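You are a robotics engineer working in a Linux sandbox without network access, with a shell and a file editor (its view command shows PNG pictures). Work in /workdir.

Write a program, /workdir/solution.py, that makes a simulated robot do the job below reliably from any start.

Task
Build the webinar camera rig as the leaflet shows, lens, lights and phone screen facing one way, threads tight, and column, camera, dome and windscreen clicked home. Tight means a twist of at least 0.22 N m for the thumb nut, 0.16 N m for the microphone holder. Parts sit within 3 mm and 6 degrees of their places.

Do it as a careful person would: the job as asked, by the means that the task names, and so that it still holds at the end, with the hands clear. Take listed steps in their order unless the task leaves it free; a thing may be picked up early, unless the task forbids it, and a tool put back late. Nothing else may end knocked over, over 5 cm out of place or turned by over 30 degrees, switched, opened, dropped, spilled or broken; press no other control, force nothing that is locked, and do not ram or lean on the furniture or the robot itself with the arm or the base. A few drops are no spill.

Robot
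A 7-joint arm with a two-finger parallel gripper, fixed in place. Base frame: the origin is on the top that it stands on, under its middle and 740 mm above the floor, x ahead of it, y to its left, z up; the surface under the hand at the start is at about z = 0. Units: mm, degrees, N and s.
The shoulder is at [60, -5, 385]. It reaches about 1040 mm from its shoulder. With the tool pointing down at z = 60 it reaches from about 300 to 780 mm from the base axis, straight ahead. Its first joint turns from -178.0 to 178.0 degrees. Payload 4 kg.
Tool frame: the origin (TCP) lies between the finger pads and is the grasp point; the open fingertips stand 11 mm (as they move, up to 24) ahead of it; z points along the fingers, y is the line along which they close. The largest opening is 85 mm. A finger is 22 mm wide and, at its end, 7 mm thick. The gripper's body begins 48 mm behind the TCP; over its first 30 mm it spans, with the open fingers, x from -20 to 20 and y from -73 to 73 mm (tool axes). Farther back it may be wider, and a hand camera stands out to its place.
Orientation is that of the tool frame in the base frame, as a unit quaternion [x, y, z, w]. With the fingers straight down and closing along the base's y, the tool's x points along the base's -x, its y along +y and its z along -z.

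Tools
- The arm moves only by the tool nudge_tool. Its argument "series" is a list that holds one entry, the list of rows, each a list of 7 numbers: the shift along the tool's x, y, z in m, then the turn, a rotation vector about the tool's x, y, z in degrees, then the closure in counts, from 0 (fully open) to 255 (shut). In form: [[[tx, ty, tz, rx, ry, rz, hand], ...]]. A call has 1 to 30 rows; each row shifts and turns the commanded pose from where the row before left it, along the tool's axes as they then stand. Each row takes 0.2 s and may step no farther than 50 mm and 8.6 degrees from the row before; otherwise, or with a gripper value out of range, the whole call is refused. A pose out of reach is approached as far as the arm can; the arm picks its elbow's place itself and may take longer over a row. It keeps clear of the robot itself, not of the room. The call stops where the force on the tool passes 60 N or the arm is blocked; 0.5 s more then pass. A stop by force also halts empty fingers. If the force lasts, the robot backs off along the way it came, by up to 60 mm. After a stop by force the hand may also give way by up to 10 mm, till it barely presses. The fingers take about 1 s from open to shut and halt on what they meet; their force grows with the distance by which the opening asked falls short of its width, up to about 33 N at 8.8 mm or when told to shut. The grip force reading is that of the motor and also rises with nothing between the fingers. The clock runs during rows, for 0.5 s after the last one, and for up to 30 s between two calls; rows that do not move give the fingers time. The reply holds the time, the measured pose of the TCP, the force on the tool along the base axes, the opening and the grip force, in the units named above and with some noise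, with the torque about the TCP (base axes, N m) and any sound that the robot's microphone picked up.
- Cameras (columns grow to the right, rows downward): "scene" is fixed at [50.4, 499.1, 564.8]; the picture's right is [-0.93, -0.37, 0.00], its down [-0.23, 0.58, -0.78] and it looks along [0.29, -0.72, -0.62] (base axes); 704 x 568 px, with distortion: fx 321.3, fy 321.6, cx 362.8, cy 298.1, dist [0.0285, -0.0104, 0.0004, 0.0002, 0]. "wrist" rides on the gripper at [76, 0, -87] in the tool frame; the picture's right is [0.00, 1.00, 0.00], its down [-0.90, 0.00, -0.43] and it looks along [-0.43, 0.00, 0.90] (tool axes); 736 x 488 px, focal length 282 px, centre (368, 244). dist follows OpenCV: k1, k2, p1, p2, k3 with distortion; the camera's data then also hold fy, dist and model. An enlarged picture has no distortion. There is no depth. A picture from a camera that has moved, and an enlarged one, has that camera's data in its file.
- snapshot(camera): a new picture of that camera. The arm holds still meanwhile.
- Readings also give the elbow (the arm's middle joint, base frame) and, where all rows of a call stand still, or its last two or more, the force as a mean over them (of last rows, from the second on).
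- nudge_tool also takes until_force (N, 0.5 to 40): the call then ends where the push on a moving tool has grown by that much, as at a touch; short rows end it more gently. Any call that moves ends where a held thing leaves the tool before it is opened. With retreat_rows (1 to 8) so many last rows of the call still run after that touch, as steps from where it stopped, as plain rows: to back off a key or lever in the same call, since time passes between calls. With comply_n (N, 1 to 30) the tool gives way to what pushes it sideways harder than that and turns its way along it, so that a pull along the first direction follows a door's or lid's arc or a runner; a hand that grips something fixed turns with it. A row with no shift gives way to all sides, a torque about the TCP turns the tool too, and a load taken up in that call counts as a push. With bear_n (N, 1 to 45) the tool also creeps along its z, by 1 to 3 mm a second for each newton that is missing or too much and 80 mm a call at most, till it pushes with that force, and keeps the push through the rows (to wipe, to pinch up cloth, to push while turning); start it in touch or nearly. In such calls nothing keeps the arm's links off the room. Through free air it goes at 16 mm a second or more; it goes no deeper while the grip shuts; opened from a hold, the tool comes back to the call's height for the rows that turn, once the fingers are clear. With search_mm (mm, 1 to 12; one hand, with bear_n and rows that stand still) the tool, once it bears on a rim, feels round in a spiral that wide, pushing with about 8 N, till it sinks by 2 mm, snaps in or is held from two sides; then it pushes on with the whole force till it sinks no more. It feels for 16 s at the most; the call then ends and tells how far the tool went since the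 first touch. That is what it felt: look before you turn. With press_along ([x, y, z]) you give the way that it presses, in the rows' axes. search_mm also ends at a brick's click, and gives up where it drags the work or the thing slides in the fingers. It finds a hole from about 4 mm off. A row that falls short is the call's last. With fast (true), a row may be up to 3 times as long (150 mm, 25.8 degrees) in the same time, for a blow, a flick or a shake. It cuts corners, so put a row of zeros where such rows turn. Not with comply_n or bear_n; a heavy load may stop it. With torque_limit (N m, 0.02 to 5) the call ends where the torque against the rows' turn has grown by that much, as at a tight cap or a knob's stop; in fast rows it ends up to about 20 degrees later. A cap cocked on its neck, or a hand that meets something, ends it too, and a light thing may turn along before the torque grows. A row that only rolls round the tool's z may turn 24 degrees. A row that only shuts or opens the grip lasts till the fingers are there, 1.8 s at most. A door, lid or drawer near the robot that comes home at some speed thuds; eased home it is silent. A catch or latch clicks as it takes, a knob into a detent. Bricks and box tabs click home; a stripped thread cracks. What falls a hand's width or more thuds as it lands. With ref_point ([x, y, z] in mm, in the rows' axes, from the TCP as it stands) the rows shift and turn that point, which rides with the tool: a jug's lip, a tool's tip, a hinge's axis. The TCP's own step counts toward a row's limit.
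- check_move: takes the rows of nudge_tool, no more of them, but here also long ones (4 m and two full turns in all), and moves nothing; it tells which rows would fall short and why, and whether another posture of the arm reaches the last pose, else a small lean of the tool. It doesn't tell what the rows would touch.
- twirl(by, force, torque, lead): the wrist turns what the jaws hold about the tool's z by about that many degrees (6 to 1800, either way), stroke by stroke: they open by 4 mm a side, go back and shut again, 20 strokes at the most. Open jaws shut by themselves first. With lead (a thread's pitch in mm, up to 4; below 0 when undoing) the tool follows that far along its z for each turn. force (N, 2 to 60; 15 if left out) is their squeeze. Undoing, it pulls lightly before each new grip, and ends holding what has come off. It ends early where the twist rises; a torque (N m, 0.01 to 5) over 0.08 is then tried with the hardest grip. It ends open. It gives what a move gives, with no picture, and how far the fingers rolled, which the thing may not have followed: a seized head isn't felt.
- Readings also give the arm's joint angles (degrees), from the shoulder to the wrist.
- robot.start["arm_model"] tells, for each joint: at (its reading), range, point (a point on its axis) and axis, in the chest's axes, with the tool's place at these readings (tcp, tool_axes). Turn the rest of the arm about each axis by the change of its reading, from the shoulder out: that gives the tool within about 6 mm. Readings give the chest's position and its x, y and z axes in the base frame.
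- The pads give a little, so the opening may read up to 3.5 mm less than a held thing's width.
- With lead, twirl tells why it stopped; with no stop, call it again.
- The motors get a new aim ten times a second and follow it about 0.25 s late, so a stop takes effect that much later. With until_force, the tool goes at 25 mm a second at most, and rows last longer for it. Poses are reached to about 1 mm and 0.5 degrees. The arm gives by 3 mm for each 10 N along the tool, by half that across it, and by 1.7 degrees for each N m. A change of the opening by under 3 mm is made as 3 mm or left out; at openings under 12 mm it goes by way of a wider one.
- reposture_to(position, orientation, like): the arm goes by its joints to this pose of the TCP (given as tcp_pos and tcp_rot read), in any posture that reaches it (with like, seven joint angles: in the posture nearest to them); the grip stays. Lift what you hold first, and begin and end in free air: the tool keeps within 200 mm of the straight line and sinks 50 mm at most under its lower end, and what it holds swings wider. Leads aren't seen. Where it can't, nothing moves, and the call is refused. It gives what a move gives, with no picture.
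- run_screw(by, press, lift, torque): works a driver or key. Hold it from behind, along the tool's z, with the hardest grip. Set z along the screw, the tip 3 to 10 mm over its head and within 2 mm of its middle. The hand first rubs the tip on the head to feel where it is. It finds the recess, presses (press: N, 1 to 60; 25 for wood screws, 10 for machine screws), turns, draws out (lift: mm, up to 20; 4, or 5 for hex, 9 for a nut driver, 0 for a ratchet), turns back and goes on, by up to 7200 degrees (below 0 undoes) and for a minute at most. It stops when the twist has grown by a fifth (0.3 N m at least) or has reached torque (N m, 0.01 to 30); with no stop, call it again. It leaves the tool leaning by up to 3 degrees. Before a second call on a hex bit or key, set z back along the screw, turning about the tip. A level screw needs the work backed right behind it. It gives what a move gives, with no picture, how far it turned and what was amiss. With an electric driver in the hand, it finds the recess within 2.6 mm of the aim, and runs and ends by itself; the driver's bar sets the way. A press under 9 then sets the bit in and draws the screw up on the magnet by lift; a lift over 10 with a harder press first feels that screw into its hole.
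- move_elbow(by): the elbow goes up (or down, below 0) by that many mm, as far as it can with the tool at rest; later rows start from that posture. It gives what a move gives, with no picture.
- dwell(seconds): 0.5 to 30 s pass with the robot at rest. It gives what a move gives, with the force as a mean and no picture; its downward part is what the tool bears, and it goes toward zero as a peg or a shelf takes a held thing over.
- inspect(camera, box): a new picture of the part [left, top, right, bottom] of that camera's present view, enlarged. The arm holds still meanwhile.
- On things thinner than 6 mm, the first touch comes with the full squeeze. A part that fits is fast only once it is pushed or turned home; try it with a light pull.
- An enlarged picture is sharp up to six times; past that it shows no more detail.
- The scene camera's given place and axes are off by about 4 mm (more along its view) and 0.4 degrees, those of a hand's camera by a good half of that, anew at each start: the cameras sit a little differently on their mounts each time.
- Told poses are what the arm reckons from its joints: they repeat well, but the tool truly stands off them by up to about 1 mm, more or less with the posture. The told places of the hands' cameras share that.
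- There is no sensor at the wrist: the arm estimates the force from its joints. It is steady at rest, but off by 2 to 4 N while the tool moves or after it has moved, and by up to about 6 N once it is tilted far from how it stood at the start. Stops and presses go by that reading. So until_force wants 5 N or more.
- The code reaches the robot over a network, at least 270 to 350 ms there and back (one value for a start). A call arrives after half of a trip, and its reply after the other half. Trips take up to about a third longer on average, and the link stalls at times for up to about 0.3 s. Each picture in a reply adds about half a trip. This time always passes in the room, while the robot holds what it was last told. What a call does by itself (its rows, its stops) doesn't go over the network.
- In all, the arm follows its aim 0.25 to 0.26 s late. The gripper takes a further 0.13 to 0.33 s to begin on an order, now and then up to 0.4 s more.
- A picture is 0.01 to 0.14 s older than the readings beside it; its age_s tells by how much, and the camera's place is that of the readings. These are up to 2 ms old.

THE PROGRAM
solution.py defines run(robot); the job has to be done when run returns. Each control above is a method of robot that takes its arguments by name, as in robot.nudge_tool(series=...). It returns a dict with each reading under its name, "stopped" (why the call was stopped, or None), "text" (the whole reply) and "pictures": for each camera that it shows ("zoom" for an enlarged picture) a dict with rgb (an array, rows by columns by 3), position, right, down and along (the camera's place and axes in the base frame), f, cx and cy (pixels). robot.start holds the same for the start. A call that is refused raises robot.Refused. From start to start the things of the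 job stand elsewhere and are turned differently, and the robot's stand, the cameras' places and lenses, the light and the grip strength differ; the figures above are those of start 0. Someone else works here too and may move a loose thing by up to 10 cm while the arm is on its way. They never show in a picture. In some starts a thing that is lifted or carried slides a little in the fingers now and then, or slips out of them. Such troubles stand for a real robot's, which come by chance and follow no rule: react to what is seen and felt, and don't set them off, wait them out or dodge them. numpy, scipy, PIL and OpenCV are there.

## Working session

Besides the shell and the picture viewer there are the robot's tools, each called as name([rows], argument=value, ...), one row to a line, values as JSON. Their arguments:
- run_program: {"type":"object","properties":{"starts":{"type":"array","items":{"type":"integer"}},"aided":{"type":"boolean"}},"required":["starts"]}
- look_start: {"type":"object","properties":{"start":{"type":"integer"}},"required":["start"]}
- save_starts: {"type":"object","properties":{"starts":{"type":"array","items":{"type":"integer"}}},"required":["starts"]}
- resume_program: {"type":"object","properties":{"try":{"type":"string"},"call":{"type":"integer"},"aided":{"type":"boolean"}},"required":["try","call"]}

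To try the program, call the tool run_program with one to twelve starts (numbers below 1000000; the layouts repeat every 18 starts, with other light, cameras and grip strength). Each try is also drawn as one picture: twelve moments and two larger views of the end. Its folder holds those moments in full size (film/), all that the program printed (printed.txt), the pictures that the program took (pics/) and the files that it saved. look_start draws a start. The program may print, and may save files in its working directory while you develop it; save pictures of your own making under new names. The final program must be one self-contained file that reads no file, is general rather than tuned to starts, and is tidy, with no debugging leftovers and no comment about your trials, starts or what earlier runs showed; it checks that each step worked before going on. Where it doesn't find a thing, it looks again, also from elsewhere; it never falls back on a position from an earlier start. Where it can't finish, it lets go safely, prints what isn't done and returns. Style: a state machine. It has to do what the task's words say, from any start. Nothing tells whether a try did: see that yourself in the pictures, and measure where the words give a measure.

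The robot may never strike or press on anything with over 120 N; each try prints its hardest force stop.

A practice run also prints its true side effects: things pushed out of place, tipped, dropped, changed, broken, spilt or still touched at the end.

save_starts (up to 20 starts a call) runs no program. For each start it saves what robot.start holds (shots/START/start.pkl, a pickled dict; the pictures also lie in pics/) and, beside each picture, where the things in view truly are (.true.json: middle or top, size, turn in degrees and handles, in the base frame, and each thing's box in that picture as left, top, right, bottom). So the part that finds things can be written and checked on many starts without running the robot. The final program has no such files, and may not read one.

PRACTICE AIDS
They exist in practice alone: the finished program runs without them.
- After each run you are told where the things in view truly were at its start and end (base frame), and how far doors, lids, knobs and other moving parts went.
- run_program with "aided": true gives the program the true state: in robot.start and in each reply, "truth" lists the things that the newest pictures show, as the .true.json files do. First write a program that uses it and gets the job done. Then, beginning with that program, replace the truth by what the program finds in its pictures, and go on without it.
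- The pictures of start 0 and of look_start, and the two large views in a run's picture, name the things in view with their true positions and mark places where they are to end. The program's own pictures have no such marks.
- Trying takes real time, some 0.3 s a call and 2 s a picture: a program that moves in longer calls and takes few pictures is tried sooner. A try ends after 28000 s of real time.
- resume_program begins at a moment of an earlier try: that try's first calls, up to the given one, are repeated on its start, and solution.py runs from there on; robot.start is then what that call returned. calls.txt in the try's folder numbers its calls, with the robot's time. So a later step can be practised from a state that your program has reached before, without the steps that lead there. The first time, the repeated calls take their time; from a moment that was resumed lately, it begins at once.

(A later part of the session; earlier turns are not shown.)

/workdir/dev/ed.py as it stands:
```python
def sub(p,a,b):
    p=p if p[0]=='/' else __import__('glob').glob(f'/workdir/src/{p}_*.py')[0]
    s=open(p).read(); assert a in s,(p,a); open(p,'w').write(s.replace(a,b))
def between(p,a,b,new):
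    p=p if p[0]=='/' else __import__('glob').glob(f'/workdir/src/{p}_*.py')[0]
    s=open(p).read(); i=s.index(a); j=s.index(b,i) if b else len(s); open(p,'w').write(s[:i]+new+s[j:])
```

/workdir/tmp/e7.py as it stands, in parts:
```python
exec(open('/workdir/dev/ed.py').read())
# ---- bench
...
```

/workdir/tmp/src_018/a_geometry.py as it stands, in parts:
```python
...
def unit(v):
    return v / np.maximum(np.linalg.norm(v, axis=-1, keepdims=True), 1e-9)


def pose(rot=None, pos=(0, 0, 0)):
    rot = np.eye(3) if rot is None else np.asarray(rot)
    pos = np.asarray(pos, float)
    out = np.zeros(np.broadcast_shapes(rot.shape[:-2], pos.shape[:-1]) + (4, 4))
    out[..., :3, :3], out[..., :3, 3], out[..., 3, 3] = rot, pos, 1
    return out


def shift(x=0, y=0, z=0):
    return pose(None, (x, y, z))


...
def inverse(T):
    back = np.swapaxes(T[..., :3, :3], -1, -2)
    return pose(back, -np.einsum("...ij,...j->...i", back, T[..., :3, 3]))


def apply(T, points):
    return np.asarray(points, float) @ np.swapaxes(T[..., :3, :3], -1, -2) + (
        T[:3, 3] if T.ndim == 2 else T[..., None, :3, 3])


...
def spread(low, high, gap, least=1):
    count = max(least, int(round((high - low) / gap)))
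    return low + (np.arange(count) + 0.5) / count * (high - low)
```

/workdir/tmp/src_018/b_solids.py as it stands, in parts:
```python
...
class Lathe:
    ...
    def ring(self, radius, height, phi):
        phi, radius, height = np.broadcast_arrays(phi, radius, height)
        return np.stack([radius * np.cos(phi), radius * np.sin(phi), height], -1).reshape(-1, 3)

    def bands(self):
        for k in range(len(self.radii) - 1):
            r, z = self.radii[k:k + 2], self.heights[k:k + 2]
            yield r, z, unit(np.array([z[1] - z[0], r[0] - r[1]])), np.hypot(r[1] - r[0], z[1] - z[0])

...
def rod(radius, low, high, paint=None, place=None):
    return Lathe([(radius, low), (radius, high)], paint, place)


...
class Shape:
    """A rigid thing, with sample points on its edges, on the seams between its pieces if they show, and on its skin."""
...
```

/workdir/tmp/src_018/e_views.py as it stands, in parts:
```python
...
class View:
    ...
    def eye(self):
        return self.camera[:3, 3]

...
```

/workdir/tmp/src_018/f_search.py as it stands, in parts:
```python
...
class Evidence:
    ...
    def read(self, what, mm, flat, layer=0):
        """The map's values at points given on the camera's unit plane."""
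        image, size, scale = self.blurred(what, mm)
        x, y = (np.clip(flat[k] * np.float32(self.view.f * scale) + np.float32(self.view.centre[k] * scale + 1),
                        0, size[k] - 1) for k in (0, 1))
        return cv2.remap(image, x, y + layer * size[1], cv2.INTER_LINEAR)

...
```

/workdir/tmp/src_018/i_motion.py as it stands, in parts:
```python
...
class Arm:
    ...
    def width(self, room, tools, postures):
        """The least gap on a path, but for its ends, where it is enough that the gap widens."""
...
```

View /workdir/tmp/a.jpg

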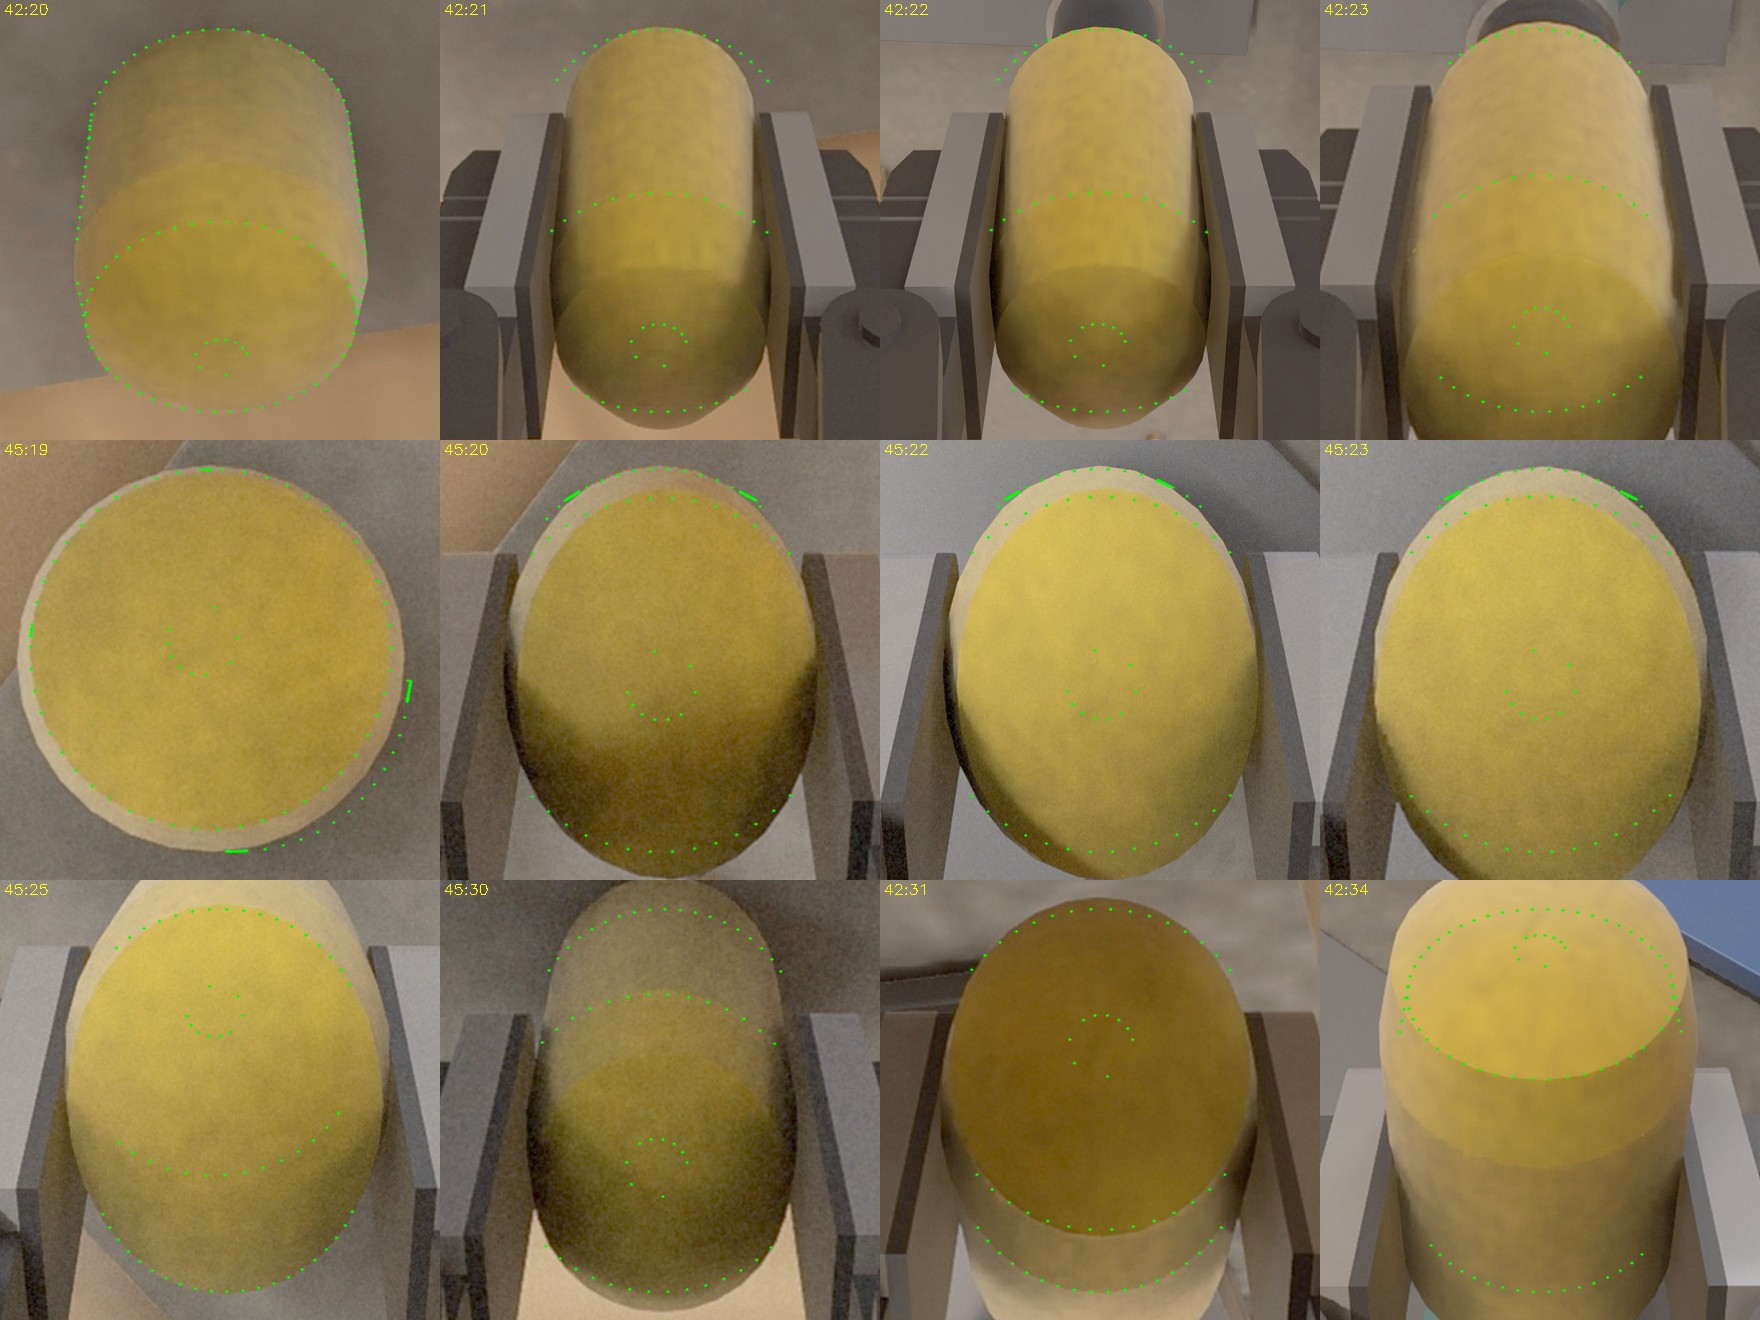

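```bash
cd /workdir; cat src/b_solids.py
```

```text
# ------------------------------------------------------------------ solids
# A shape is made of boxes and turned bodies; those without paint are holes.

class Box:
    def __init__(self, x, y, z, paint=None):
        spans = [(-s / 2, s / 2) if np.isscalar(s) else s for s in (x, y, z)]
        self.low, self.high = np.array(spans, float).T
        self.paint = paint

    def at(self, x=0, y=0):
        low, high = self.low + (x, y, 0), self.high + (x, y, 0)
        return Box(*zip(low, high), self.paint)

    def corners(self, margin=0.0):
        return (self.low + self.high) / 2 + ((self.high - self.low) / 2 + margin) * CORNERS

    def inside(self, p):
        return np.all((p > self.low) & (p < self.high), -1)

    def planes(self):
        return np.vstack([np.eye(3), -np.eye(3)]), np.r_[self.high, -self.low]

    def edges(self, gap):
        """Runs of edge points: place, tangent, and the two facets' normals if the edge is smooth."""
        for k in range(3):
            i, j = (k + 1) % 3, (k + 2) % 3
            for a, b in itertools.product((self.low, self.high), repeat=2):
                along = spread(self.low[k], self.high[k], gap, 2)
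                points = np.outer(along, np.eye(3)[k])
                points[:, i], points[:, j] = a[i], b[j]
                yield points, np.eye(3)[k], np.zeros(3), np.zeros(3)

    def skin(self, gap):
        for k in range(3):
            for side, sign in ((self.low, -1), (self.high, 1)):
                axes = [[side[k]] if i == k else spread(self.low[i], self.high[i], gap) for i in range(3)]
                yield np.array(list(itertools.product(*axes))), sign * np.eye(3)[k]


class RoundedBox(Box):
    ARC = np.radians(np.arange(0, 91, 15))

    def __init__(self, x, y, z, radius, paint):
        super().__init__(x, y, z, paint)
        self.radius, self.core = radius, Box(*zip(self.low + radius, self.high - radius))

    def inside(self, p):
        return np.linalg.norm(p - np.clip(p, self.core.low, self.core.high), axis=-1) < self.radius

    def planes(self):
        normals = unit(np.array([n for n in itertools.product((-1, 0, 1), repeat=3) if any(n)]))
        return normals, np.max(normals @ self.core.corners().T, 1) + self.radius - 0.2 * (np.abs(normals).max(1) < 1)

    def edges(self, gap):
        """The lines along each rounding that may be its outline, and its crest."""
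        for points, tangent, _, _ in self.core.edges(gap):
            sides = np.diag(np.sign(points[0] - (self.low + self.high) / 2))[tangent == 0]
            for phi in self.ARC:
                left, out, right = (np.array([np.cos(a), np.sin(a)]) @ sides for a in phi + self.ARC[1] * np.arange(-0.5, 1, 0.5))
                yield points + self.radius * out, tangent, left, right
            yield points + self.radius * unit(sides.sum(0)), tangent, sides[0], -sides[1]


class Lathe:
    FACETS = 40

    def __init__(self, profile, paint=None, place=None):
        self.radii, self.heights = np.array(profile, float).T
        self.paint = paint
        self.place = np.eye(4) if place is None else place

    def at(self, x=0, y=0):
        return Lathe(list(zip(self.radii, self.heights)), self.paint, shift(x, y) @ self.place)

    def inside(self, p):
        p = apply(inverse(self.place), p)
        return np.hypot(p[..., 0], p[..., 1]) < np.interp(p[..., 2], self.heights, self.radii, -1, -1)

    def ring(self, radius, height, phi):
        phi, radius, height = np.broadcast_arrays(phi, radius, height)
        return np.stack([radius * np.cos(phi), radius * np.sin(phi), height], -1).reshape(-1, 3)

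    def bands(self):
        for k in range(len(self.radii) - 1):
            r, z = self.radii[k:k + 2], self.heights[k:k + 2]
            yield r, z, unit(np.array([z[1] - z[0], r[0] - r[1]])), np.hypot(r[1] - r[0], z[1] - z[0])

    def planes(self):
        phi = np.arange(20) * np.pi / 10
        normals, offsets = [np.array([Z, -Z])], [[self.heights[-1], -self.heights[0]]]
        for r, z, normal, _ in self.bands():
            normals.append(self.ring(*normal, phi))
            offsets.append(np.full(20, normal @ (0.99 * r[0], z[0])))
        normals = np.vstack(normals) @ self.place[:3, :3].T
        return normals, np.concatenate(offsets) + normals @ self.place[:3, 3]

    def edges(self, gap):
        rot = self.place[:3, :3].T
        for radius, height in zip(self.radii, self.heights):
            if radius > 1:
                phi = spread(0, 2 * np.pi, gap / radius, 16)
                yield (apply(self.place, self.ring(radius, height, phi)),
                       self.ring(1, 0, phi + np.pi / 2) @ rot, np.zeros(3), np.zeros(3))
        if self.paint:
            phi, half = spread(0, 2 * np.pi, 2 * np.pi / self.FACETS), np.pi / self.FACETS
            for r, z, normal, length in self.bands():
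                for s in spread(0, 1, gap / length):
                    yield (apply(self.place, self.ring(np.interp(s, (0, 1), r), np.interp(s, (0, 1), z), phi)),
                           self.ring(-normal[1], normal[0], phi) @ rot,
                           self.ring(*normal, phi - half) @ rot, self.ring(*normal, phi + half) @ rot)

    def skin(self, gap):
        rot = self.place[:3, :3].T
        for r, z, normal, length in self.bands():
            for s in spread(0, 1, gap / length):
                radius = np.interp(s, (0, 1), r)
                phi = spread(0, 2 * np.pi, gap / radius, 8)
                yield apply(self.place, self.ring(radius, np.interp(s, (0, 1), z), phi)), self.ring(*normal, phi) @ rot
        for end, sign in ((0, -1), (-1, 1)):
            for radius in spread(0, self.radii[end], gap):
                phi = spread(0, 2 * np.pi, gap / max(radius, 0.1), 4)
                yield apply(self.place, self.ring(radius, self.heights[end], phi)), sign * Z @ rot


def rod(radius, low, high, paint=None, place=None):
    return Lathe([(radius, low), (radius, high)], paint, place)


def gather(runs):
    runs = [np.broadcast_arrays(*run) for run in runs]
    return [np.concatenate(column) for column in zip(*runs)]


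class Hulls:
    """Convex pieces, each given by the planes that bound it."""

    def __init__(self, pieces):
        planes = [piece.planes() for piece in pieces]
        self.normals, self.offsets = (np.concatenate(column) for column in zip(*planes))
        self.starts = np.cumsum([0] + [len(offsets) for _, offsets in planes])[:-1]

    def distance(self, points):
        return np.maximum.reduceat(points @ self.normals.T - self.offsets, self.starts, axis=-1).min(-1)

    def crossings(self, points, eye, grow):
        """At what share of its way to the eye the line from each point enters and leaves each piece."""
        rate = (eye - points) @ self.normals.T
        rate[np.abs(rate) < 1e-9] = 1e-9
        crossing = (self.offsets + grow - points @ self.normals.T) / rate
        enter = np.maximum.reduceat(np.where(rate < 0, crossing, 0), self.starts, axis=1)
        leave = np.minimum.reduceat(np.where(rate > 0, crossing, 1), self.starts, axis=1)
        return np.maximum(enter, 0), np.minimum(leave, 1)


class Shape:
    """A rigid thing, with sample points on its edges, on the seams between its pieces if they show, and on its skin."""

    def __init__(self, *pieces, gap=2.0, skin_gap=4.0, seams=False):
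        self.pieces, self.gap, self.skin_gap, self.seams = pieces, gap, skin_gap, seams
        self.solids = [piece for piece in pieces if piece.paint]
        self.round = all(isinstance(piece, Lathe) for piece in pieces)
        self.paints = list(dict.fromkeys(piece.paint for piece in self.solids))
        holes = [piece for piece in pieces if not piece.paint]
        self.body, self.holes = Hulls(self.solids), Hulls(holes) if holes else None
        self.sample_edges(gap)
        self.sample_skin(skin_gap)
        self.outlines = [gather(piece.edges(1000))[0] if isinstance(piece, Lathe) else piece.corners() for piece in self.solids]
        self.cloud = np.vstack([self.skin, self.edge[~self.smooth][::2]])
        self.low, self.high = self.edge.min(0), self.edge.max(0)
        self.middle = (self.low + self.high) / 2
        self.radius = np.linalg.norm(self.edge - self.middle, axis=1).max()

    def box(self, margin=0.0):
        """The corners of a box round the shape."""
        return self.middle + (self.high - self.middle + margin) * CORNERS

    def paint_at(self, p, by_piece=False):
        """At each point the number of its paint or piece, from 1 on, or 0 in the air."""
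        found = np.zeros(p.shape[:-1], int)
        for k, piece in enumerate(self.pieces):
            found[piece.inside(p)] = (k if by_piece else self.paints.index(piece.paint)) + 1 if piece.paint else 0
        return found

    def sample_edges(self, gap):
        point, tangent, left, right = gather(run for piece in self.pieces for run in piece.edges(gap))
        across = unit(np.cross(tangent, [0.36, 0.48, 0.8]))
        phi = np.arange(24)[:, None, None] * np.pi / 12 + 0.1
        round_it = self.paint_at(point + 0.2 * (np.cos(phi) * across + np.sin(phi) * np.cross(tangent, across)), self.seams)
        filled = np.sum(round_it > 0, 0)
        mixed = np.any((round_it > 0) & (round_it != round_it.max(0)), 0)
        smooth = np.any(left != 0, 1)
        keep = (filled > 0) & (filled < 24) & (smooth | mixed | (np.abs(filled - 12) > 1))
        if self.seams:
            keep &= np.isin(np.arange(len(point)), np.unique(np.hstack([point, tangent]).round(1), True, axis=0)[1])
        self.edge, self.tangent, self.smooth = point[keep], tangent[keep], smooth[keep]
        self.left, self.right = left[keep], right[keep]

    def sample_skin(self, gap):
        point, normal, paint = gather((p, n, np.full((1, 3), self.paints.index(piece.paint) + 1))
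                                      for piece in self.solids for p, n in piece.skin(gap))
        keep = (self.paint_at(point + 0.2 * normal) == 0) & (self.paint_at(point - 0.2 * normal) == paint[:, 0])
        self.skin, self.skin_normal, self.skin_paint = point[keep], normal[keep], paint[keep, 0] - 1

    def hides(self, points, eye, grow=-0.25):
        """Whether the shape stands between each point and the eye."""
        enter, leave = self.body.crossings(points, eye, grow)
        blocked = enter < leave
        if self.holes:
            first, last = (share[:, None] for share in self.holes.crossings(points, eye, 0.25))
            blocked &= ~np.any((first <= enter[..., None]) & (last >= leave[..., None]), 2)
        return blocked.any(1)

    def hits(self, points, eye):
        """Where the lines from the eye to the points meet the shape, and whether that is well within a plain face."""
        enter, leave = self.body.crossings(points, eye, -0.7)
        share = np.where(enter < leave, leave, -1).max(1)
        places = points + share[:, None] * (eye - points)
        plain = [k + 1 for k, paint in enumerate(self.paints) if paint != "lamp"]
        return places, (share > 0) & np.isin(self.paint_at(places), plain)

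    def edges_seen(self, eye):
        ray = eye - self.edge
        outline = np.sum(self.left * ray, 1) * np.sum(self.right * ray, 1) <= 0
        index = np.flatnonzero(outline)
        return index[~self.hides(self.edge[index], eye)]

    def skin_seen(self, eye):
        index = np.flatnonzero(np.sum(self.skin_normal * unit(eye - self.skin), 1) > 0.2)
        return index[~self.hides(self.skin[index], eye)]

    def looks(self):
        """For each of SIGHTS, equally many seen points on edges and skin, and how much of each is seen."""
        rows = []
        for sight in SIGHTS:
            eye = self.middle + sight * max(350, 5 * self.radius)
            edge, skin = self.edges_seen(eye), self.skin_seen(eye)
            length = np.linalg.norm(np.cross(self.tangent[edge], sight), axis=1)
            area = np.maximum(self.skin_normal[skin] @ sight, 0)
            edge, skin = edge[drawn(length, 120)], skin[drawn(area, 90)]
            rows.append((self.edge[edge], self.tangent[edge], self.skin[skin], self.skin_paint[skin],
                         length.sum(), area.sum()))
        edge, tangent, skin, paint, length, area = (np.array(column, np.float32) for column in zip(*rows))
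        return edge, tangent, skin, paint, length / length.mean(), area / area.mean()


SIGHTS = sphere_points(140)


def drawn(weights, count):
    """So many indices, spread evenly by weight."""
    return np.searchsorted(np.cumsum(weights), spread(0, weights.sum(), weights.sum() / count))
```

```bash
cd /workdir; cat src/e_views.py; sed -n 1,75p src/f_search.py
```

```text
# ------------------------------------------------------------------- views

class Mount:
    """What the hand camera's told place is off by, in its own axes."""

    def __init__(self):
        self.error = np.zeros(6)
        self.fix = np.eye(4)

    def set(self, error):
        self.error = error
        self.fix = pose(Rotation.from_rotvec(error[3:]).as_matrix(), error[:3])


class View:
    def __init__(self, picture, tool, opening, mount):
        axes = np.column_stack([picture["right"], picture["down"], picture["along"]])
        self.told = pose(Rotation.from_matrix(axes).as_matrix(), picture["position"])
        self.tool, self.opening, self.mount = tool, opening, mount
        if tool is not None:
            self.tool = pose(self.told[:3, :3] @ EYE[:3, :3].T, tool[:3, 3])
            self.told = self.tool @ EYE
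        self.f, self.centre = picture["f"], np.array([picture["cx"], picture["cy"]]) - 0.5
        self.rgb = np.ascontiguousarray(picture["rgb"], np.uint8)
        self.size = np.array(self.rgb.shape[1::-1])
        self.cache, self.known_crests = {}, {}

    @property
    def camera(self):
        return self.told @ self.mount.fix

    @property
    def eye(self):
        return self.camera[:3, 3]

    def project(self, points):
        camera = self.camera
        local = (points - camera[:3, 3]) @ camera[:3, :3]
        depth = np.maximum(local[..., 2], 1e-3)
        return local[..., :2] * (self.f / depth)[..., None] + self.centre, depth

    def rays(self, pixels):
        flat = (pixels - self.centre) / self.f
        return np.concatenate([flat, np.ones_like(flat[..., :1])], -1) @ self.camera[:3, :3].T

    def on_plane(self, pixels, height):
        rays = self.rays(pixels)
        return self.eye + rays * ((height - self.eye[2]) / np.minimum(rays[..., 2:], -1e-3))

    def in_frame(self, pixels, border=3):
        return np.all((pixels > border) & (pixels < self.size - 1 - border), -1)

    def shows(self, points, blockers=(), finger_margin=1.5):
        """Which points lie in the picture, with neither the fingers nor a blocker in front."""
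        seen = self.in_frame(self.project(points)[0])
        hand = [] if self.tool is None or self.opening is None else [(fingers(round(self.opening)), self.tool, finger_margin)]
        eye = self.eye
        for shape, T, grow in hand + [(*b, -0.3) for b in blockers]:
            middle = apply(T, shape.middle)
            share = np.clip((middle - eye) @ (points - eye).T / np.sum(np.square(points - eye), 1), 0, 1)
            index = np.flatnonzero(seen & (np.linalg.norm(eye + share[:, None] * (points - eye) - middle, axis=1) < shape.radius + 2))
            if len(index):
                back = inverse(T)
                seen[index] = ~shape.hides(apply(back, points[index]), apply(back, eye), grow)
        return seen

    def free(self):
        """A mask of the pixels that the hand doesn't cover."""
        mask = np.ones(self.rgb.shape[:2], np.float32)
        for box in screening_boxes(self.opening) if self.tool is not None else ():
            corners = apply(self.tool, box.corners(1.5))
            cv2.fillConvexPoly(mask, cv2.convexHull(np.clip(self.project(corners)[0], -3e4, 3e4).astype(np.int32)), 0)
        return mask

    def tones(self, level):
        """The picture on a scale that evens out bright and dark edges, halved `level` times."""
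        if level not in self.cache:
            if level == 0:
                self.cache[0] = cv2.GaussianBlur(np.log(self.rgb.astype(np.float32) + 30), (0, 0), 0.7)
            else:
                self.cache[level] = cv2.pyrDown(self.tones(level - 1))
        return self.cache[level]

    def level_for(self, distance):
        return int(np.clip(np.log2(self.f / distance / 1.4), 0, 2))

    def edges(self, level, over_grain=False):
        """Thin edges as vectors of twice their angle, so that texture cancels out when blurred."""
        tones = self.tones(level)
        self.cache.clear()
        dx, dy = (cv2.Sobel(tones, -1, *order, scale=1 / 8) for order in ((1, 0), (0, 1)))
        dx, dy = (2 * d - d.mean(-1, keepdims=True) for d in (dx, dy))
        field = np.dstack([np.mean(dx * dx - dy * dy, -1), np.mean(2 * dx * dy, -1)])
        power = np.linalg.norm(field, axis=-1) + 1e-9
        half = np.arctan2(field[..., 1], field[..., 0]) / 2
        grid = np.dstack(np.meshgrid(*map(np.arange, power.shape[::-1])))
        step = np.dstack([np.cos(half), np.sin(half)])
        crest = (power >= sample(power, grid + step)) & (power > sample(power, grid - step))
        if over_grain:
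            slope = 2000 * np.sqrt(power)
            crest = crest * ramp(slope / np.maximum(cv2.medianBlur(np.uint8(np.minimum(slope, 255)), 21), 1), 2.2, 3.5)
        return -field * (crest / (power + 0.028 ** 2))[..., None]

    def crests(self, level):
        """The pixels that lie on edges, and the vectors of these."""
        if level not in self.known_crests:
            field = self.edges(level, over_grain=True)
            rows, columns = np.nonzero(np.linalg.norm(field, axis=-1) > 0.12)
            self.known_crests[level] = np.column_stack([columns, rows]) * 2.0 ** level, field[rows, columns]
        return self.known_crests[level]


def sample(image, pixels):
    flat = np.ascontiguousarray(pixels.reshape(-1, pixels.shape[-2], 2), np.float32)
    values = cv2.remap(image, flat, None, cv2.INTER_LINEAR, borderMode=cv2.BORDER_REPLICATE)
    return values.reshape(pixels.shape[:-1] + image.shape[2:])


def edges_in_view(shape, T, view, blockers=(), most=400):
    index = shape.edges_seen(apply(inverse(T), view.eye))
    index = index[view.shows(apply(T, shape.edge[index]), blockers)]
    if len(index) > most:
        index = index[np.linspace(0, len(index) - 1, most).astype(int)]
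    return index


def measure_edges(shape, T, view, index, reach):
    """Looks across each model edge, up to `reach` mm, for the picture's edge.

    Gives the points, the directions in which they were measured, the gaps in mm and the edges' strength.
    """
    points = apply(T, shape.edge[index])
    pixels, depth = view.project(points)
    along = view.project(points + 0.5 * shape.tangent[index] @ T[:3, :3].T)[0] - pixels
    per_mm = view.f / depth
    upright = np.linalg.norm(along, axis=1) > 0.08 * per_mm
    along = unit(along)
    across = along[:, ::-1] * (1, -1)
    span = max(reach * np.median(per_mm), 2.0)
    level = int(np.clip(np.log2(span / 5), 0, 3))
    steps = np.arange(-9, 10)
    step = span / 7
    grid = (pixels[:, None, None] + steps[:, None, None] * step * across[:, None, None]
            + np.array([-1.3, 0, 1.3])[:, None] * 2 ** level * along[:, None, None])
    profile = sample(view.tones(level), grid.reshape(len(index), -1, 2) / 2 ** level)
    profile = profile.reshape(len(index), len(steps), 3, 3).mean(2)
    slope = (profile[:, 2:] - profile[:, :-2]) * (2 ** level / (2 * step))
    grey = slope.mean(-1)
    strength = np.sqrt(grey ** 2 + 3 * np.mean((slope - grey[..., None]) ** 2, -1))
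    middle = strength[:, 1:-1]
    peak = (middle >= strength[:, :-2]) & (middle > strength[:, 2:])
    merit = peak * middle ** 2 / (middle ** 2 + 0.03 ** 2) * middle ** 0.3 * np.exp(-0.5 * (steps[2:-2] / 4.5) ** 2)
    best, rows = merit.argmax(1), np.arange(len(index))
    before, top, after = (strength[rows, best + k] for k in range(3))
    offset = steps[2:-2][best] + 0.5 * (before - after) / np.minimum(before - 2 * top + after, -1e-9)
    found = upright & (merit[rows, best] > 0)
    flat = (pixels - view.centre) / view.f
    direction = np.column_stack([across, -np.sum(across * flat, 1)]) @ view.camera[:3, :3].T
    trust = found * top ** 2 / (top ** 2 + 0.015 ** 2)
    return points, direction, np.where(found, offset, 0) * step / per_mm, trust, span / np.median(per_mm)


def edge_equations(shape, T, view, index, reach, pivot):
    """Weighted equations for a small shift and turn (about the pivot) of the shape."""
    points, direction, gap, trust, reach = measure_edges(shape, T, view, index, reach)
    noise = np.hypot(0.12, 0.3 * np.linalg.norm(points - view.eye, axis=1) / view.f)
    weight = trust / (1 + (gap / (0.35 * reach)) ** 2) ** 2 / noise ** 2 * min(1, 40 / len(index))
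    return np.hstack([direction, np.cross(points - pivot, direction)]), gap, weight


def nudged(T, pivot, step):
    return moved(turned_about(T, pivot, step[3:]), step[:3])


def leeway(mm, degrees, axes=np.eye(3)):
    """The weights of a guess that is good to so many mm and degrees along and about the axes."""
    weights = np.zeros((6, 6))
    weights[:3, :3] = axes / np.square(mm) @ axes.T
    weights[3:, 3:] = axes / np.square(np.radians(degrees)) @ axes.T
    return weights


def refine(shape, T, views, reaches=(4, 2.5, 1.5, 1, 0.7), prior=None, guess=None, blockers=(), pivot=None, most=400):
    """Fits the shape's edges to the pictures, held to the guess by the prior's weights.

    The shape's size is a seventh unknown, so that an outline that is a little off isn't taken for a change in depth.
    """
    prior = np.pad(leeway(15, 25) if prior is None else prior, (0, 1))
    prior[6, 6] = (shape.radius / 0.4) ** 2
    guess = T if guess is None else guess
    pivot = shape.middle if pivot is None else pivot
    for reach in reaches:
        seen = [(view, edges_in_view(shape, T, view, blockers, most)) for view in views]
        for _ in range(2):
            centre = apply(T, pivot)
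            drift = np.r_[centre - apply(guess, pivot), Rotation.from_matrix(T[:3, :3] @ guess[:3, :3].T).as_rotvec(), 0]
            A, b = prior.copy(), -prior @ drift
            for view, index in seen:
                if len(index) > 5:
                    J, gap, weight = edge_equations(shape, T, view, index, reach, centre)
                    J = np.column_stack([J, np.sum(J[:, :3] @ T[:3, :3] * (shape.edge[index] - shape.middle), 1)])
                    A += J.T * weight @ J
                    b += J.T @ (weight * gap)
            T = nudged(T, centre, np.linalg.solve(A, b)[:6])
    return T


def matches(shape, T, views, blockers=()):
    """From 0 to 1, how well the pictures show each visible edge point of the shape in its place."""
    found = [[]]
    for view in views:
        index = edges_in_view(shape, T, view, blockers, 1000)
        if len(index) > 5:
            gap, trust = measure_edges(shape, T, view, index, 1.5)[2:4]
            found.append(trust * np.exp(-2 * gap ** 2))
    return np.concatenate(found)


def agreement(shape, T, views, blockers=()):
    """The share of the shape's visible edges that the pictures show in their places."""
    found = matches(shape, T, views, blockers)
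    return found.sum() / (len(found) + 10)


def supports(shape, poses, views, blockers=()):
    """For rival poses: the edges that speak for each, less those that it asks for in vain."""
    found = [matches(shape, T, views, blockers) for T in poses]
    return np.array([np.sum(m - 0.4) for m in found]) / (np.mean([len(m) for m in found]) + 10)


def account(shape, T, view, level, blockers=()):
    """In mm: the picture's edges that a pose explains less those that would cross its faces, and its own edges."""
    index = edges_in_view(shape, T, view, blockers, 2000)
    if len(index) < 6:
        return 0.0, 0.0
    runs = shape.edge[index, None] + shape.tangent[index, None] * spread(-0.5, 0.5, 1 / 7)[:, None] * shape.gap
    runs, depth = view.project(apply(T, runs))
    (pixels, field), per_mm = view.crests(level), view.f / np.median(depth)
    near = np.all((pixels > runs.min((0, 1)) - per_mm) & (pixels < runs.max((0, 1)) + per_mm), 1)
    pixels, field, ways = pixels[near], field[near], runs[:, -1] - runs[:, 0]
    gap, nearest = KDTree(runs.reshape(-1, 2)).query(pixels)
    gap, (dx, dy) = gap / per_mm, unit(ways)[nearest // 7].T
    explained = np.maximum(field[:, 0] * (dx * dx - dy * dy) + field[:, 1] * 2 * dx * dy, 0) * ramp(gap, 1.0, 0.4)
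    back = inverse(T)
    places, on_face = shape.hits(apply(back, view.eye + 2 * depth.max() * view.rays(pixels)), apply(back, view.eye))
    on_face[on_face] = view.shows(apply(T, places[on_face]), blockers)
    crossing = np.sum(field ** 2, 1) * on_face * ramp(gap, 0.7, 1.3)
    return (explained.sum() - crossing.sum()) * 2 ** level / per_mm, np.linalg.norm(ways, axis=1).sum() * 7 / 6 / per_mm


def best_fit(shape, expected, starts, views, prior, lead, blockers=(), pivot=None):
    """The expected pose, unless a fit from one of the starts explains the pictures better by a lead."""
    reaches = (5, 2.5, 1.5, 1) if shape.radius > 60 else (3.5, 2.5, 1.5, 1)
    fits = [expected] + [refine(shape, T, views, reaches, prior, None, blockers, pivot, 150) for T in starts]
    levels = [view.level_for(np.linalg.norm(view.eye - apply(expected, shape.middle))) for view in views]
    merits, lengths = np.sum([[account(shape, T, *seen, blockers) for T in fits] for seen in zip(views, levels)], 0).T
    best = merits.argmax()
    rival = refine(shape, fits[best], views, (1, 0.7), prior, None, blockers, pivot)
    before, after = (agreement(shape, T, views, blockers) for T in (expected, rival))
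    gain = (merits[best] - merits[0]) / (lengths[0] + 10)
    return (rival, after) if best and gain + min(after - before, 0) * 4 > lead else (expected, before)


class Group:
    """The edges that several things have near a point, to be fitted as one shape in the base frame."""

    def __init__(self, things, middle, radius):
        self.things, self.middle, self.radius = things, middle, radius
        self.edge = np.vstack([apply(T, shape.edge) for shape, T in things])
        self.tangent = np.vstack([shape.tangent @ T[:3, :3].T for shape, T in things])
        self.starts = np.cumsum([0] + [len(shape.edge) for shape, _ in things])
        self.near = np.linalg.norm(self.edge - middle, axis=1) < radius

    def edges_seen(self, eye):
        eyes = [apply(inverse(T), eye) for _, T in self.things]
        index = np.concatenate([shape.edges_seen(e) + k for (shape, _), e, k in zip(self.things, eyes, self.starts)])
        index = index[self.near[index]]
        for (shape, T), local in zip(self.things, eyes):
            index = index[~shape.hides(apply(inverse(T), self.edge[index]), local, -0.4)]
        return index


def calibrate(views, board, fixed, reaches=(5, 4, 3, 2, 1.5, 1, 1, 0.7)):
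    """Fits the camera's mount and the board's pose to the fingers and to the things that are fixed to the board."""
    mount, pads, priors = views[0].mount, PadLines(), (leeway([1.5, 1.5, 3], 0.25), leeway([50, 50, 0.7], [0.08, 0.08, 9]))
    for reach in np.repeat(reaches, 2):
        centre = board[:3, 3]
        A = np.block([[priors[0], np.zeros((6, 6))], [np.zeros((6, 6)), priors[1]]])
        lean = Rotation.from_matrix(board[:3, :3]).apply(Z)
        b = -A @ np.r_[mount.error, 0, 0, centre[2], -lean[1], lean[0], 0]
        for view in views:
            shown = np.flatnonzero(view.in_frame(view.project(apply(view.tool, pads.edge))[0]))
            seen = [(shape, board @ T, edges_in_view(shape, board @ T, view), 1) for shape, T in fixed]
            for shape, T, index, on_board in [*seen, (pads, view.tool, shown, 0)]:
                if len(index) > 20:
                    J, gap, weight = edge_equations(shape, T, view, index, reach if on_board else 0.7, centre)
                    turning = J[:, 3:] + np.cross(centre - view.eye, J[:, :3])
                    J = np.hstack([-J[:, :3] @ view.camera[:3, :3], -turning @ view.camera[:3, :3], on_board * J])
                    A += J.T * weight @ J
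                    b += J.T @ (weight * gap)
        step = np.linalg.solve(A, b)
        mount.set(mount.error + step[:6])
        board = nudged(board, centre, step[6:])
    return board


# ------------------------------------------------- what pictures say of poses

# Hue, its tolerance and the least saturation, all against the grey of the mat.
HUES = {"red": (-8, 24, 0.45), "orange": (-54, 15, 0.6), "yellow": (-82, 14, 0.55), "green": (-141, 20, 0.3),
        "teal": (177, 20, 0.3), "blue": (123, 25, 0.25), "pink": (10, 40, 0.12), "wood": (-55, 22, 0.24)}


def paint_evidence(tones, paint):
    """From -1 to 1, how much each pixel speaks for the paint."""
    light, red, blue = tones.mean(-1), tones[..., 0] - tones[..., 1], tones[..., 2] - tones[..., 1]
    chroma = np.hypot(red, blue)
    grey = ramp(chroma, 0.3, 0.16)
    if paint in HUES:
        hue, tolerance, least = HUES[paint]
        off = np.abs((np.degrees(np.arctan2(blue, red)) - hue + 180) % 360 - 180)
        return 2 * ramp(off, 1.3 * tolerance, 0.7 * tolerance) * ramp(chroma, 0.8 * least, 1.2 * least) - 1
    if paint == "black":
        return 1.7 * ramp(chroma, 0.45, 0.25) * ramp(2 * np.minimum(blue, 0.12) - light, 0.1, 0.55) - 0.9
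    if paint == "metal":
        return grey * (0.6 + 0.8 * ramp(np.abs(light), 0.12, 0.5)) - 0.7
    if paint == "white":
        return 2 * grey * ramp(light, 0.2, 0.5) - 1
    if paint == "paper":
        return 1.6 * grey * ramp(light, 0.05, 0.35) - 0.6
    if paint == "lamp":
        return 2 * ramp(tones[..., 1], 0.05, 0.45) * ramp(red, 0.45, 0.3) - 1
    if paint == "cream":
        return 1.6 * ramp(red, 0.2, 0.1) * ramp(light - blue, 0.1, 0.35) * ramp(chroma, 0.5, 0.35) - 0.8
    return 0.8 * grey - 0.5


class Evidence:
    """A view's maps of paints and of edge directions, at any blur."""

    def __init__(self, view, grey, distance):
        self.view, self.maps = view, {}
        self.level = view.level_for(distance)
        self.per_mm = view.f / distance / 2 ** self.level
        self.free = self.halved(view.free, self.level)
        self.grey = grey.astype(np.float32)
        self.forget()

    def forget(self):
        """Drops what was made for the last search."""
        self.maps = {key: value for key, value in self.maps.items() if key == ("edges", 0)}
        self.open = cv2.copyMakeBorder(self.free, 1, 1, 1, 1, cv2.BORDER_CONSTANT)

    def explain(self, shape, T, filled=True):
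        """Takes the pixels of a known thing, or only its outlines, out of all scores."""
        for outline in shape.outlines:
            pixels, depth = self.view.project(apply(T, outline))
            if depth.min() > 10:
                hull = cv2.convexHull(np.clip(8 * (pixels / 2 ** self.level + 1), -1e6, 1e6).astype(np.int32))
                cv2.polylines(self.open, [hull], True, 0, int(2 * self.per_mm) + 1, shift=3)
                if filled:
                    cv2.fillConvexPoly(self.open, hull, 0, shift=3)

    @staticmethod
    def halved(image, times):
        for _ in range(times):
            image = cv2.pyrDown(image)
        return image

    def paints(self, names):
        tones = np.log(self.halved(self.view.rgb.astype(np.float32), self.level) + 4) - self.grey
        return [paint_evidence(tones, paint) * self.free for paint in names]

    def blurred(self, what, mm):
        """The map of the edges or of some paints, one under the other, and its pixels per pixel of the view."""
        if what == "open":
            return self.open, self.open.shape[::-1], 0.5 ** self.level
        if (what, 0) not in self.maps:
            self.maps[what, 0] = [m.astype(np.float16) for m in (
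                [self.view.edges(self.level) * self.free[..., None]] if what == "edges" else self.paints(what))]
        if (what, mm) not in self.maps:
```

```bash
cd /workdir; cat > /tmp/e1.py <<'EOF'
exec(open('/workdir/dev/ed.py').read())
sub('b','''        self.place = np.eye(4) if place is None else place

    def at(self, x=0, y=0):
        return Lathe(list(zip(self.radii, self.heights)), self.paint, shift(x, y) @ self.place)

    def inside(self, p):
        p = apply(inverse(self.place), p)
''','''        self.place = np.eye(4) if place is None else place
        self.back = np.linalg.inv(self.place)

    def mapped(self, T):
        return Lathe(list(zip(self.radii, self.heights)), self.paint, T @ self.place)

    def at(self, x=0, y=0):
        return self.mapped(shift(x, y))

    def inside(self, p):
        p = apply(self.back, p)
''')
between('b','''    def planes(self):
        phi = np.arange(20)''','def rod(','''    def normals(self, normal, phi):
        return unit(self.ring(*normal, phi) @ self.back[:3, :3])

    def planes(self):
        phi = np.arange(20) * np.pi / 10
        normals, offsets = [np.array([Z, -Z])], [[self.heights[-1], -self.heights[0]]]
        for r, z, normal, _ in self.bands():
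            normals.append(self.ring(*normal, phi))
            offsets.append(np.full(20, normal @ (0.99 * r[0], z[0])))
        normals = np.vstack(normals) @ self.back[:3, :3]
        return normals, np.concatenate(offsets) + normals @ self.place[:3, 3]

    def edges(self, gap):
        rot = self.place[:3, :3].T
        for radius, height in zip(self.radii, self.heights):
            if radius > 1:
                phi = spread(0, 2 * np.pi, gap / radius, 16)
                yield (apply(self.place, self.ring(radius, height, phi)),
                       unit(self.ring(1, 0, phi + np.pi / 2) @ rot), np.zeros(3), np.zeros(3))
        if self.paint:
            phi, half = spread(0, 2 * np.pi, 2 * np.pi / self.FACETS), np.pi / self.FACETS
            for r, z, normal, length in self.bands():
                for s in spread(0, 1, gap / length):
                    yield (apply(self.place, self.ring(np.interp(s, (0, 1), r), np.interp(s, (0, 1), z), phi)),
                           unit(self.ring(-normal[1], normal[0], phi) @ rot),
                           self.normals(normal, phi - half), self.normals(normal, phi + half))

    def skin(self, gap):
        for r, z, normal, length in self.bands():
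            for s in spread(0, 1, gap / length):
                radius = np.interp(s, (0, 1), r)
                phi = spread(0, 2 * np.pi, gap / radius, 8)
                yield apply(self.place, self.ring(radius, np.interp(s, (0, 1), z), phi)), self.normals(normal, phi)
        for end, sign in ((0, -1), (-1, 1)):
            for radius in spread(0, self.radii[end], gap):
                phi = spread(0, 2 * np.pi, gap / max(radius, 0.1), 4)
                yield apply(self.place, self.ring(radius, self.heights[end], phi)), self.normals((0, sign), phi)


''')
sub('b','''    def paint_at(self''','''    def squashed(self, direction, share, bulge=0.0):
        """A turned body as it looks when it is pressed along a direction to a share of its width."""
        along = np.outer(direction, direction)
        scale = pose(share * along + (1 + bulge * (1 - share)) * (np.eye(3) - along))
        return Shape(*(piece.mapped(shift(*self.middle) @ scale @ shift(*-self.middle)) for piece in self.pieces))

    def paint_at(self''')
EOF
python3 /tmp/e1.py; cat src/a_geometry.py | sed -n 15,60p; cat tmp/h0.py; grep -n "def " dev/lib.py; sed -n '/def dims_fit/,/^def /p' dev/lib.py
```

```text
X, Y, Z = np.eye(3)
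CORNERS = np.array(list(itertools.product((-1, 1), repeat=3)))


def unit(v):
    return v / np.maximum(np.linalg.norm(v, axis=-1, keepdims=True), 1e-9)


def pose(rot=None, pos=(0, 0, 0)):
    rot = np.eye(3) if rot is None else np.asarray(rot)
    pos = np.asarray(pos, float)
    out = np.zeros(np.broadcast_shapes(rot.shape[:-2], pos.shape[:-1]) + (4, 4))
    out[..., :3, :3], out[..., :3, 3], out[..., 3, 3] = rot, pos, 1
    return out


def shift(x=0, y=0, z=0):
    return pose(None, (x, y, z))


def turn(axis, degrees):
    vec = np.asarray(degrees, float)[..., None] * axis
    return pose(Rotation.from_rotvec(vec.reshape(-1, 3), degrees=True).as_matrix().reshape(vec.shape + (3,)))


def inverse(T):
    back = np.swapaxes(T[..., :3, :3], -1, -2)
    return pose(back, -np.einsum("...ij,...j->...i", back, T[..., :3, 3]))


def apply(T, points):
    return np.asarray(points, float) @ np.swapaxes(T[..., :3, :3], -1, -2) + (
        T[:3, 3] if T.ndim == 2 else T[..., None, :3, 3])


def moved(T, by):
    out = T.copy()
    out[..., :3, 3] += by
    return out


def turned_about(T, point, rotvec):
    """T, turned by a rotation vector (radians) about a point."""
    rot = Rotation.from_rotvec(rotvec).as_matrix()
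    return pose(rot, point - np.einsum("...ij,...j->...i", rot, point)) @ T

exec(open('/workdir/dev/lib.py').read())
import os
from scipy.spatial import cKDTree
def sequences(run):
    d=f'/workdir/runs/{run.replace("_","_start")}';names=sorted(os.path.basename(f)[1:-4] for f in glob.glob(d+'/v*.jpg'));seqs=[]
    for nm in names:
        n,what,kind=nm.split('_');n=int(n)
        if what=='conf': seqs.append([run,kind,n,[]])
        elif what=='held': seqs[-1][3].append(n)
    return [s for s in seqs if s[3]]
def first_prior(run,kind,c,h):
    vc,ic=load_v(run,c);vh,ih=load_v(run,h)
    T=ic[0][1];lift=30
    if kind in('diffuser','phone') and np.linalg.norm(T[2,3]-8)<3 and T[2,2]>.99:
        top=apply(T,SHAPES[kind].high*Z);yaw=np.degrees(np.arctan2(T[1,0],T[0,0]));T=shift(top[0],top[1],8)@turn(Z,yaw)
    held=inverse(moved(vh.tool,-lift*Z))@T
    ax=held[1,:3];k=np.abs(ax).argmax()
    if not SHAPES[kind].round and abs(ax[k])>.99:
        c=apply(held,SHAPES[kind].middle);held=turned_about(held,c,swing(held[:3,k]*np.sign(ax[k]),Y))
    held=moved(held,(apply(ih and inverse(vh.tool)@ih[0][1],SHAPES[kind].middle)-apply(held,SHAPES[kind].middle))*Y)
    return held
def dd(A,B,c):
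    A,B=A@shift(*c),B@shift(*c)
    return np.r_[(B-A)[:3,3],Rotation.from_matrix(B[:3,:3]@A[:3,:3].T).as_rotvec(degrees=True)]
RUNS=['017_%d'%s for s in range(36,42)]
6:def overlay(view,items,crop=None,gamma=.7,size=None):
15:def dims_fit(items,mount,iters=(3,2,1.5,1.2,1,.8,.7,.6,.6),cal=True,free=True):
17:    def params(sh):
22:    def basis(sh,pts):
72:def load_ov(n):
77:def load_v(run,n,mount=None):
def dims_fit(items,mount,iters=(3,2,1.5,1.2,1,.8,.7,.6,.6),cal=True,free=True):
    """items: list of [name,T,views,prior]; fits poses, mount and the faces of the shapes"""
    def params(sh):
        out=[]
        for k,p in enumerate(sh.pieces):
            out+= [(k,a,s) for a in range(3) for s in (0,1)] if isinstance(p,Box) else [(k,a,i) for i in range(len(p.radii)) for a in 'rz']
        return out
    def basis(sh,pts):
        P=params(sh);D=np.zeros((len(pts),len(P),3))
        for j,(k,a,s) in enumerate(P):
            p=sh.pieces[k]
            if isinstance(p,Box):
                on=np.all((pts>p.low-1e-6)&(pts<p.high+1e-6),1)&(((np.abs(pts-p.low)<1e-6)|(np.abs(pts-p.high)<1e-6)).sum(1)>=2)
                D[on&(np.abs(pts[:,a]-(p.low,p.high)[s][a])<1e-6),j,a]=1
            else:
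                q=apply(inverse(p.place),pts);r=np.hypot(q[:,0],q[:,1]);on=np.abs(r-np.interp(q[:,2],p.heights,p.radii))<1e-4
                on&=(q[:,2]>p.heights[0]-1e-6)&(q[:,2]<p.heights[-1]+1e-6)
                w=np.interp(q[:,2],p.heights,np.eye(len(p.radii))[s])*on
                d=unit(q*[1,1,0]) if a=='r' else np.tile(Z,(len(q),1))
                D[:,j]=w[:,None]*(d@p.place[:3,:3].T)
        return D
    import copy
    names=sorted({i[0] for i in items});sh={n:copy.copy(SHAPES[n]) for n in names};D={n:basis(SHAPES[n],SHAPES[n].edge) for n in names}
    off={};N=6+6*len(items)
    for n in names: off[n]=N;N+=D[n].shape[1]
    x=np.zeros(N);T0=[i[1].copy() for i in items]
    for it,reach in enumerate(np.repeat(iters,2)):
        A=np.zeros((N,N));b=np.zeros(N);Pm=leeway(2.5,.3)*(1 if cal else 1e6);A[:6,:6]=Pm;b[:6]=-Pm@mount.error*cal
        for n in names:
            s=slice(off[n],off[n]+D[n].shape[1]);w=(1/1.5**2 if free and it>3 else 1e3);A[s,s]+=np.eye(D[n].shape[1])*w;b[s]-=x[s]*w
            sh[n].edge=SHAPES[n].edge+np.einsum('pjk,j->pk',D[n],x[s])
        for k,(n,T,views,prior) in enumerate(items):
            c=apply(T,sh[n].middle);s=slice(6+6*k,12+6*k)
            drift=np.r_[c-apply(T0[k],sh[n].middle),Rotation.from_matrix(T[:3,:3]@T0[k][:3,:3].T).as_rotvec()];A[s,s]+=prior;b[s]-=prior@drift
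            for v in views:
                idx=edges_in_view(SHAPES[n],T,v,most=900)
                if len(idx)<6: continue
                J,g,w=edge_equations(sh[n],T,v,idx,reach,c);F=np.zeros((len(idx),N));F[:,s]=J
                pts=apply(T,sh[n].edge[idx]);R=v.camera[:3,:3];F[:,:3]=-J[:,:3]@R;F[:,3:6]=-np.cross(pts-v.eye,J[:,:3])@R
                F[:,off[n]:off[n]+D[n].shape[1]]=np.einsum('pjk,pk->pj',D[n][idx],J[:,:3]@T[:3,:3])
                A+=F.T*w@F;b+=F.T@(w*g)
        d=np.linalg.solve(A,b);x+=d;mount.set(mount.error+d[:6])
        for k,i in enumerate(items): i[1]=nudged(i[1],apply(i[1],sh[i[0]].middle),d[6+6*k:12+6*k])
    dg=np.diag(A)
    if free:
      for n in names:
        P=params(SHAPES[n]);line=n+': '
        for k,p in enumerate(SHAPES[n].pieces):
            t=[]
            for j,(kk,a,s) in enumerate(P):
                if kk!=k: continue
                v=(p.low,p.high)[s][a] if isinstance(p,Box) else (p.radii if a=='r' else p.heights)[s]
                t.append(f'{v+x[off[n]+j]:.1f}' if dg[off[n]+j]>8 else f'({v:g})')
            line+=('B[' if isinstance(p,Box) else 'L[')+' '.join(t)+'] '
        print(line)
    print('mount',mount.error[:3],np.degrees(mount.error[3:]))
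    return sh
def load_ov(n):
```

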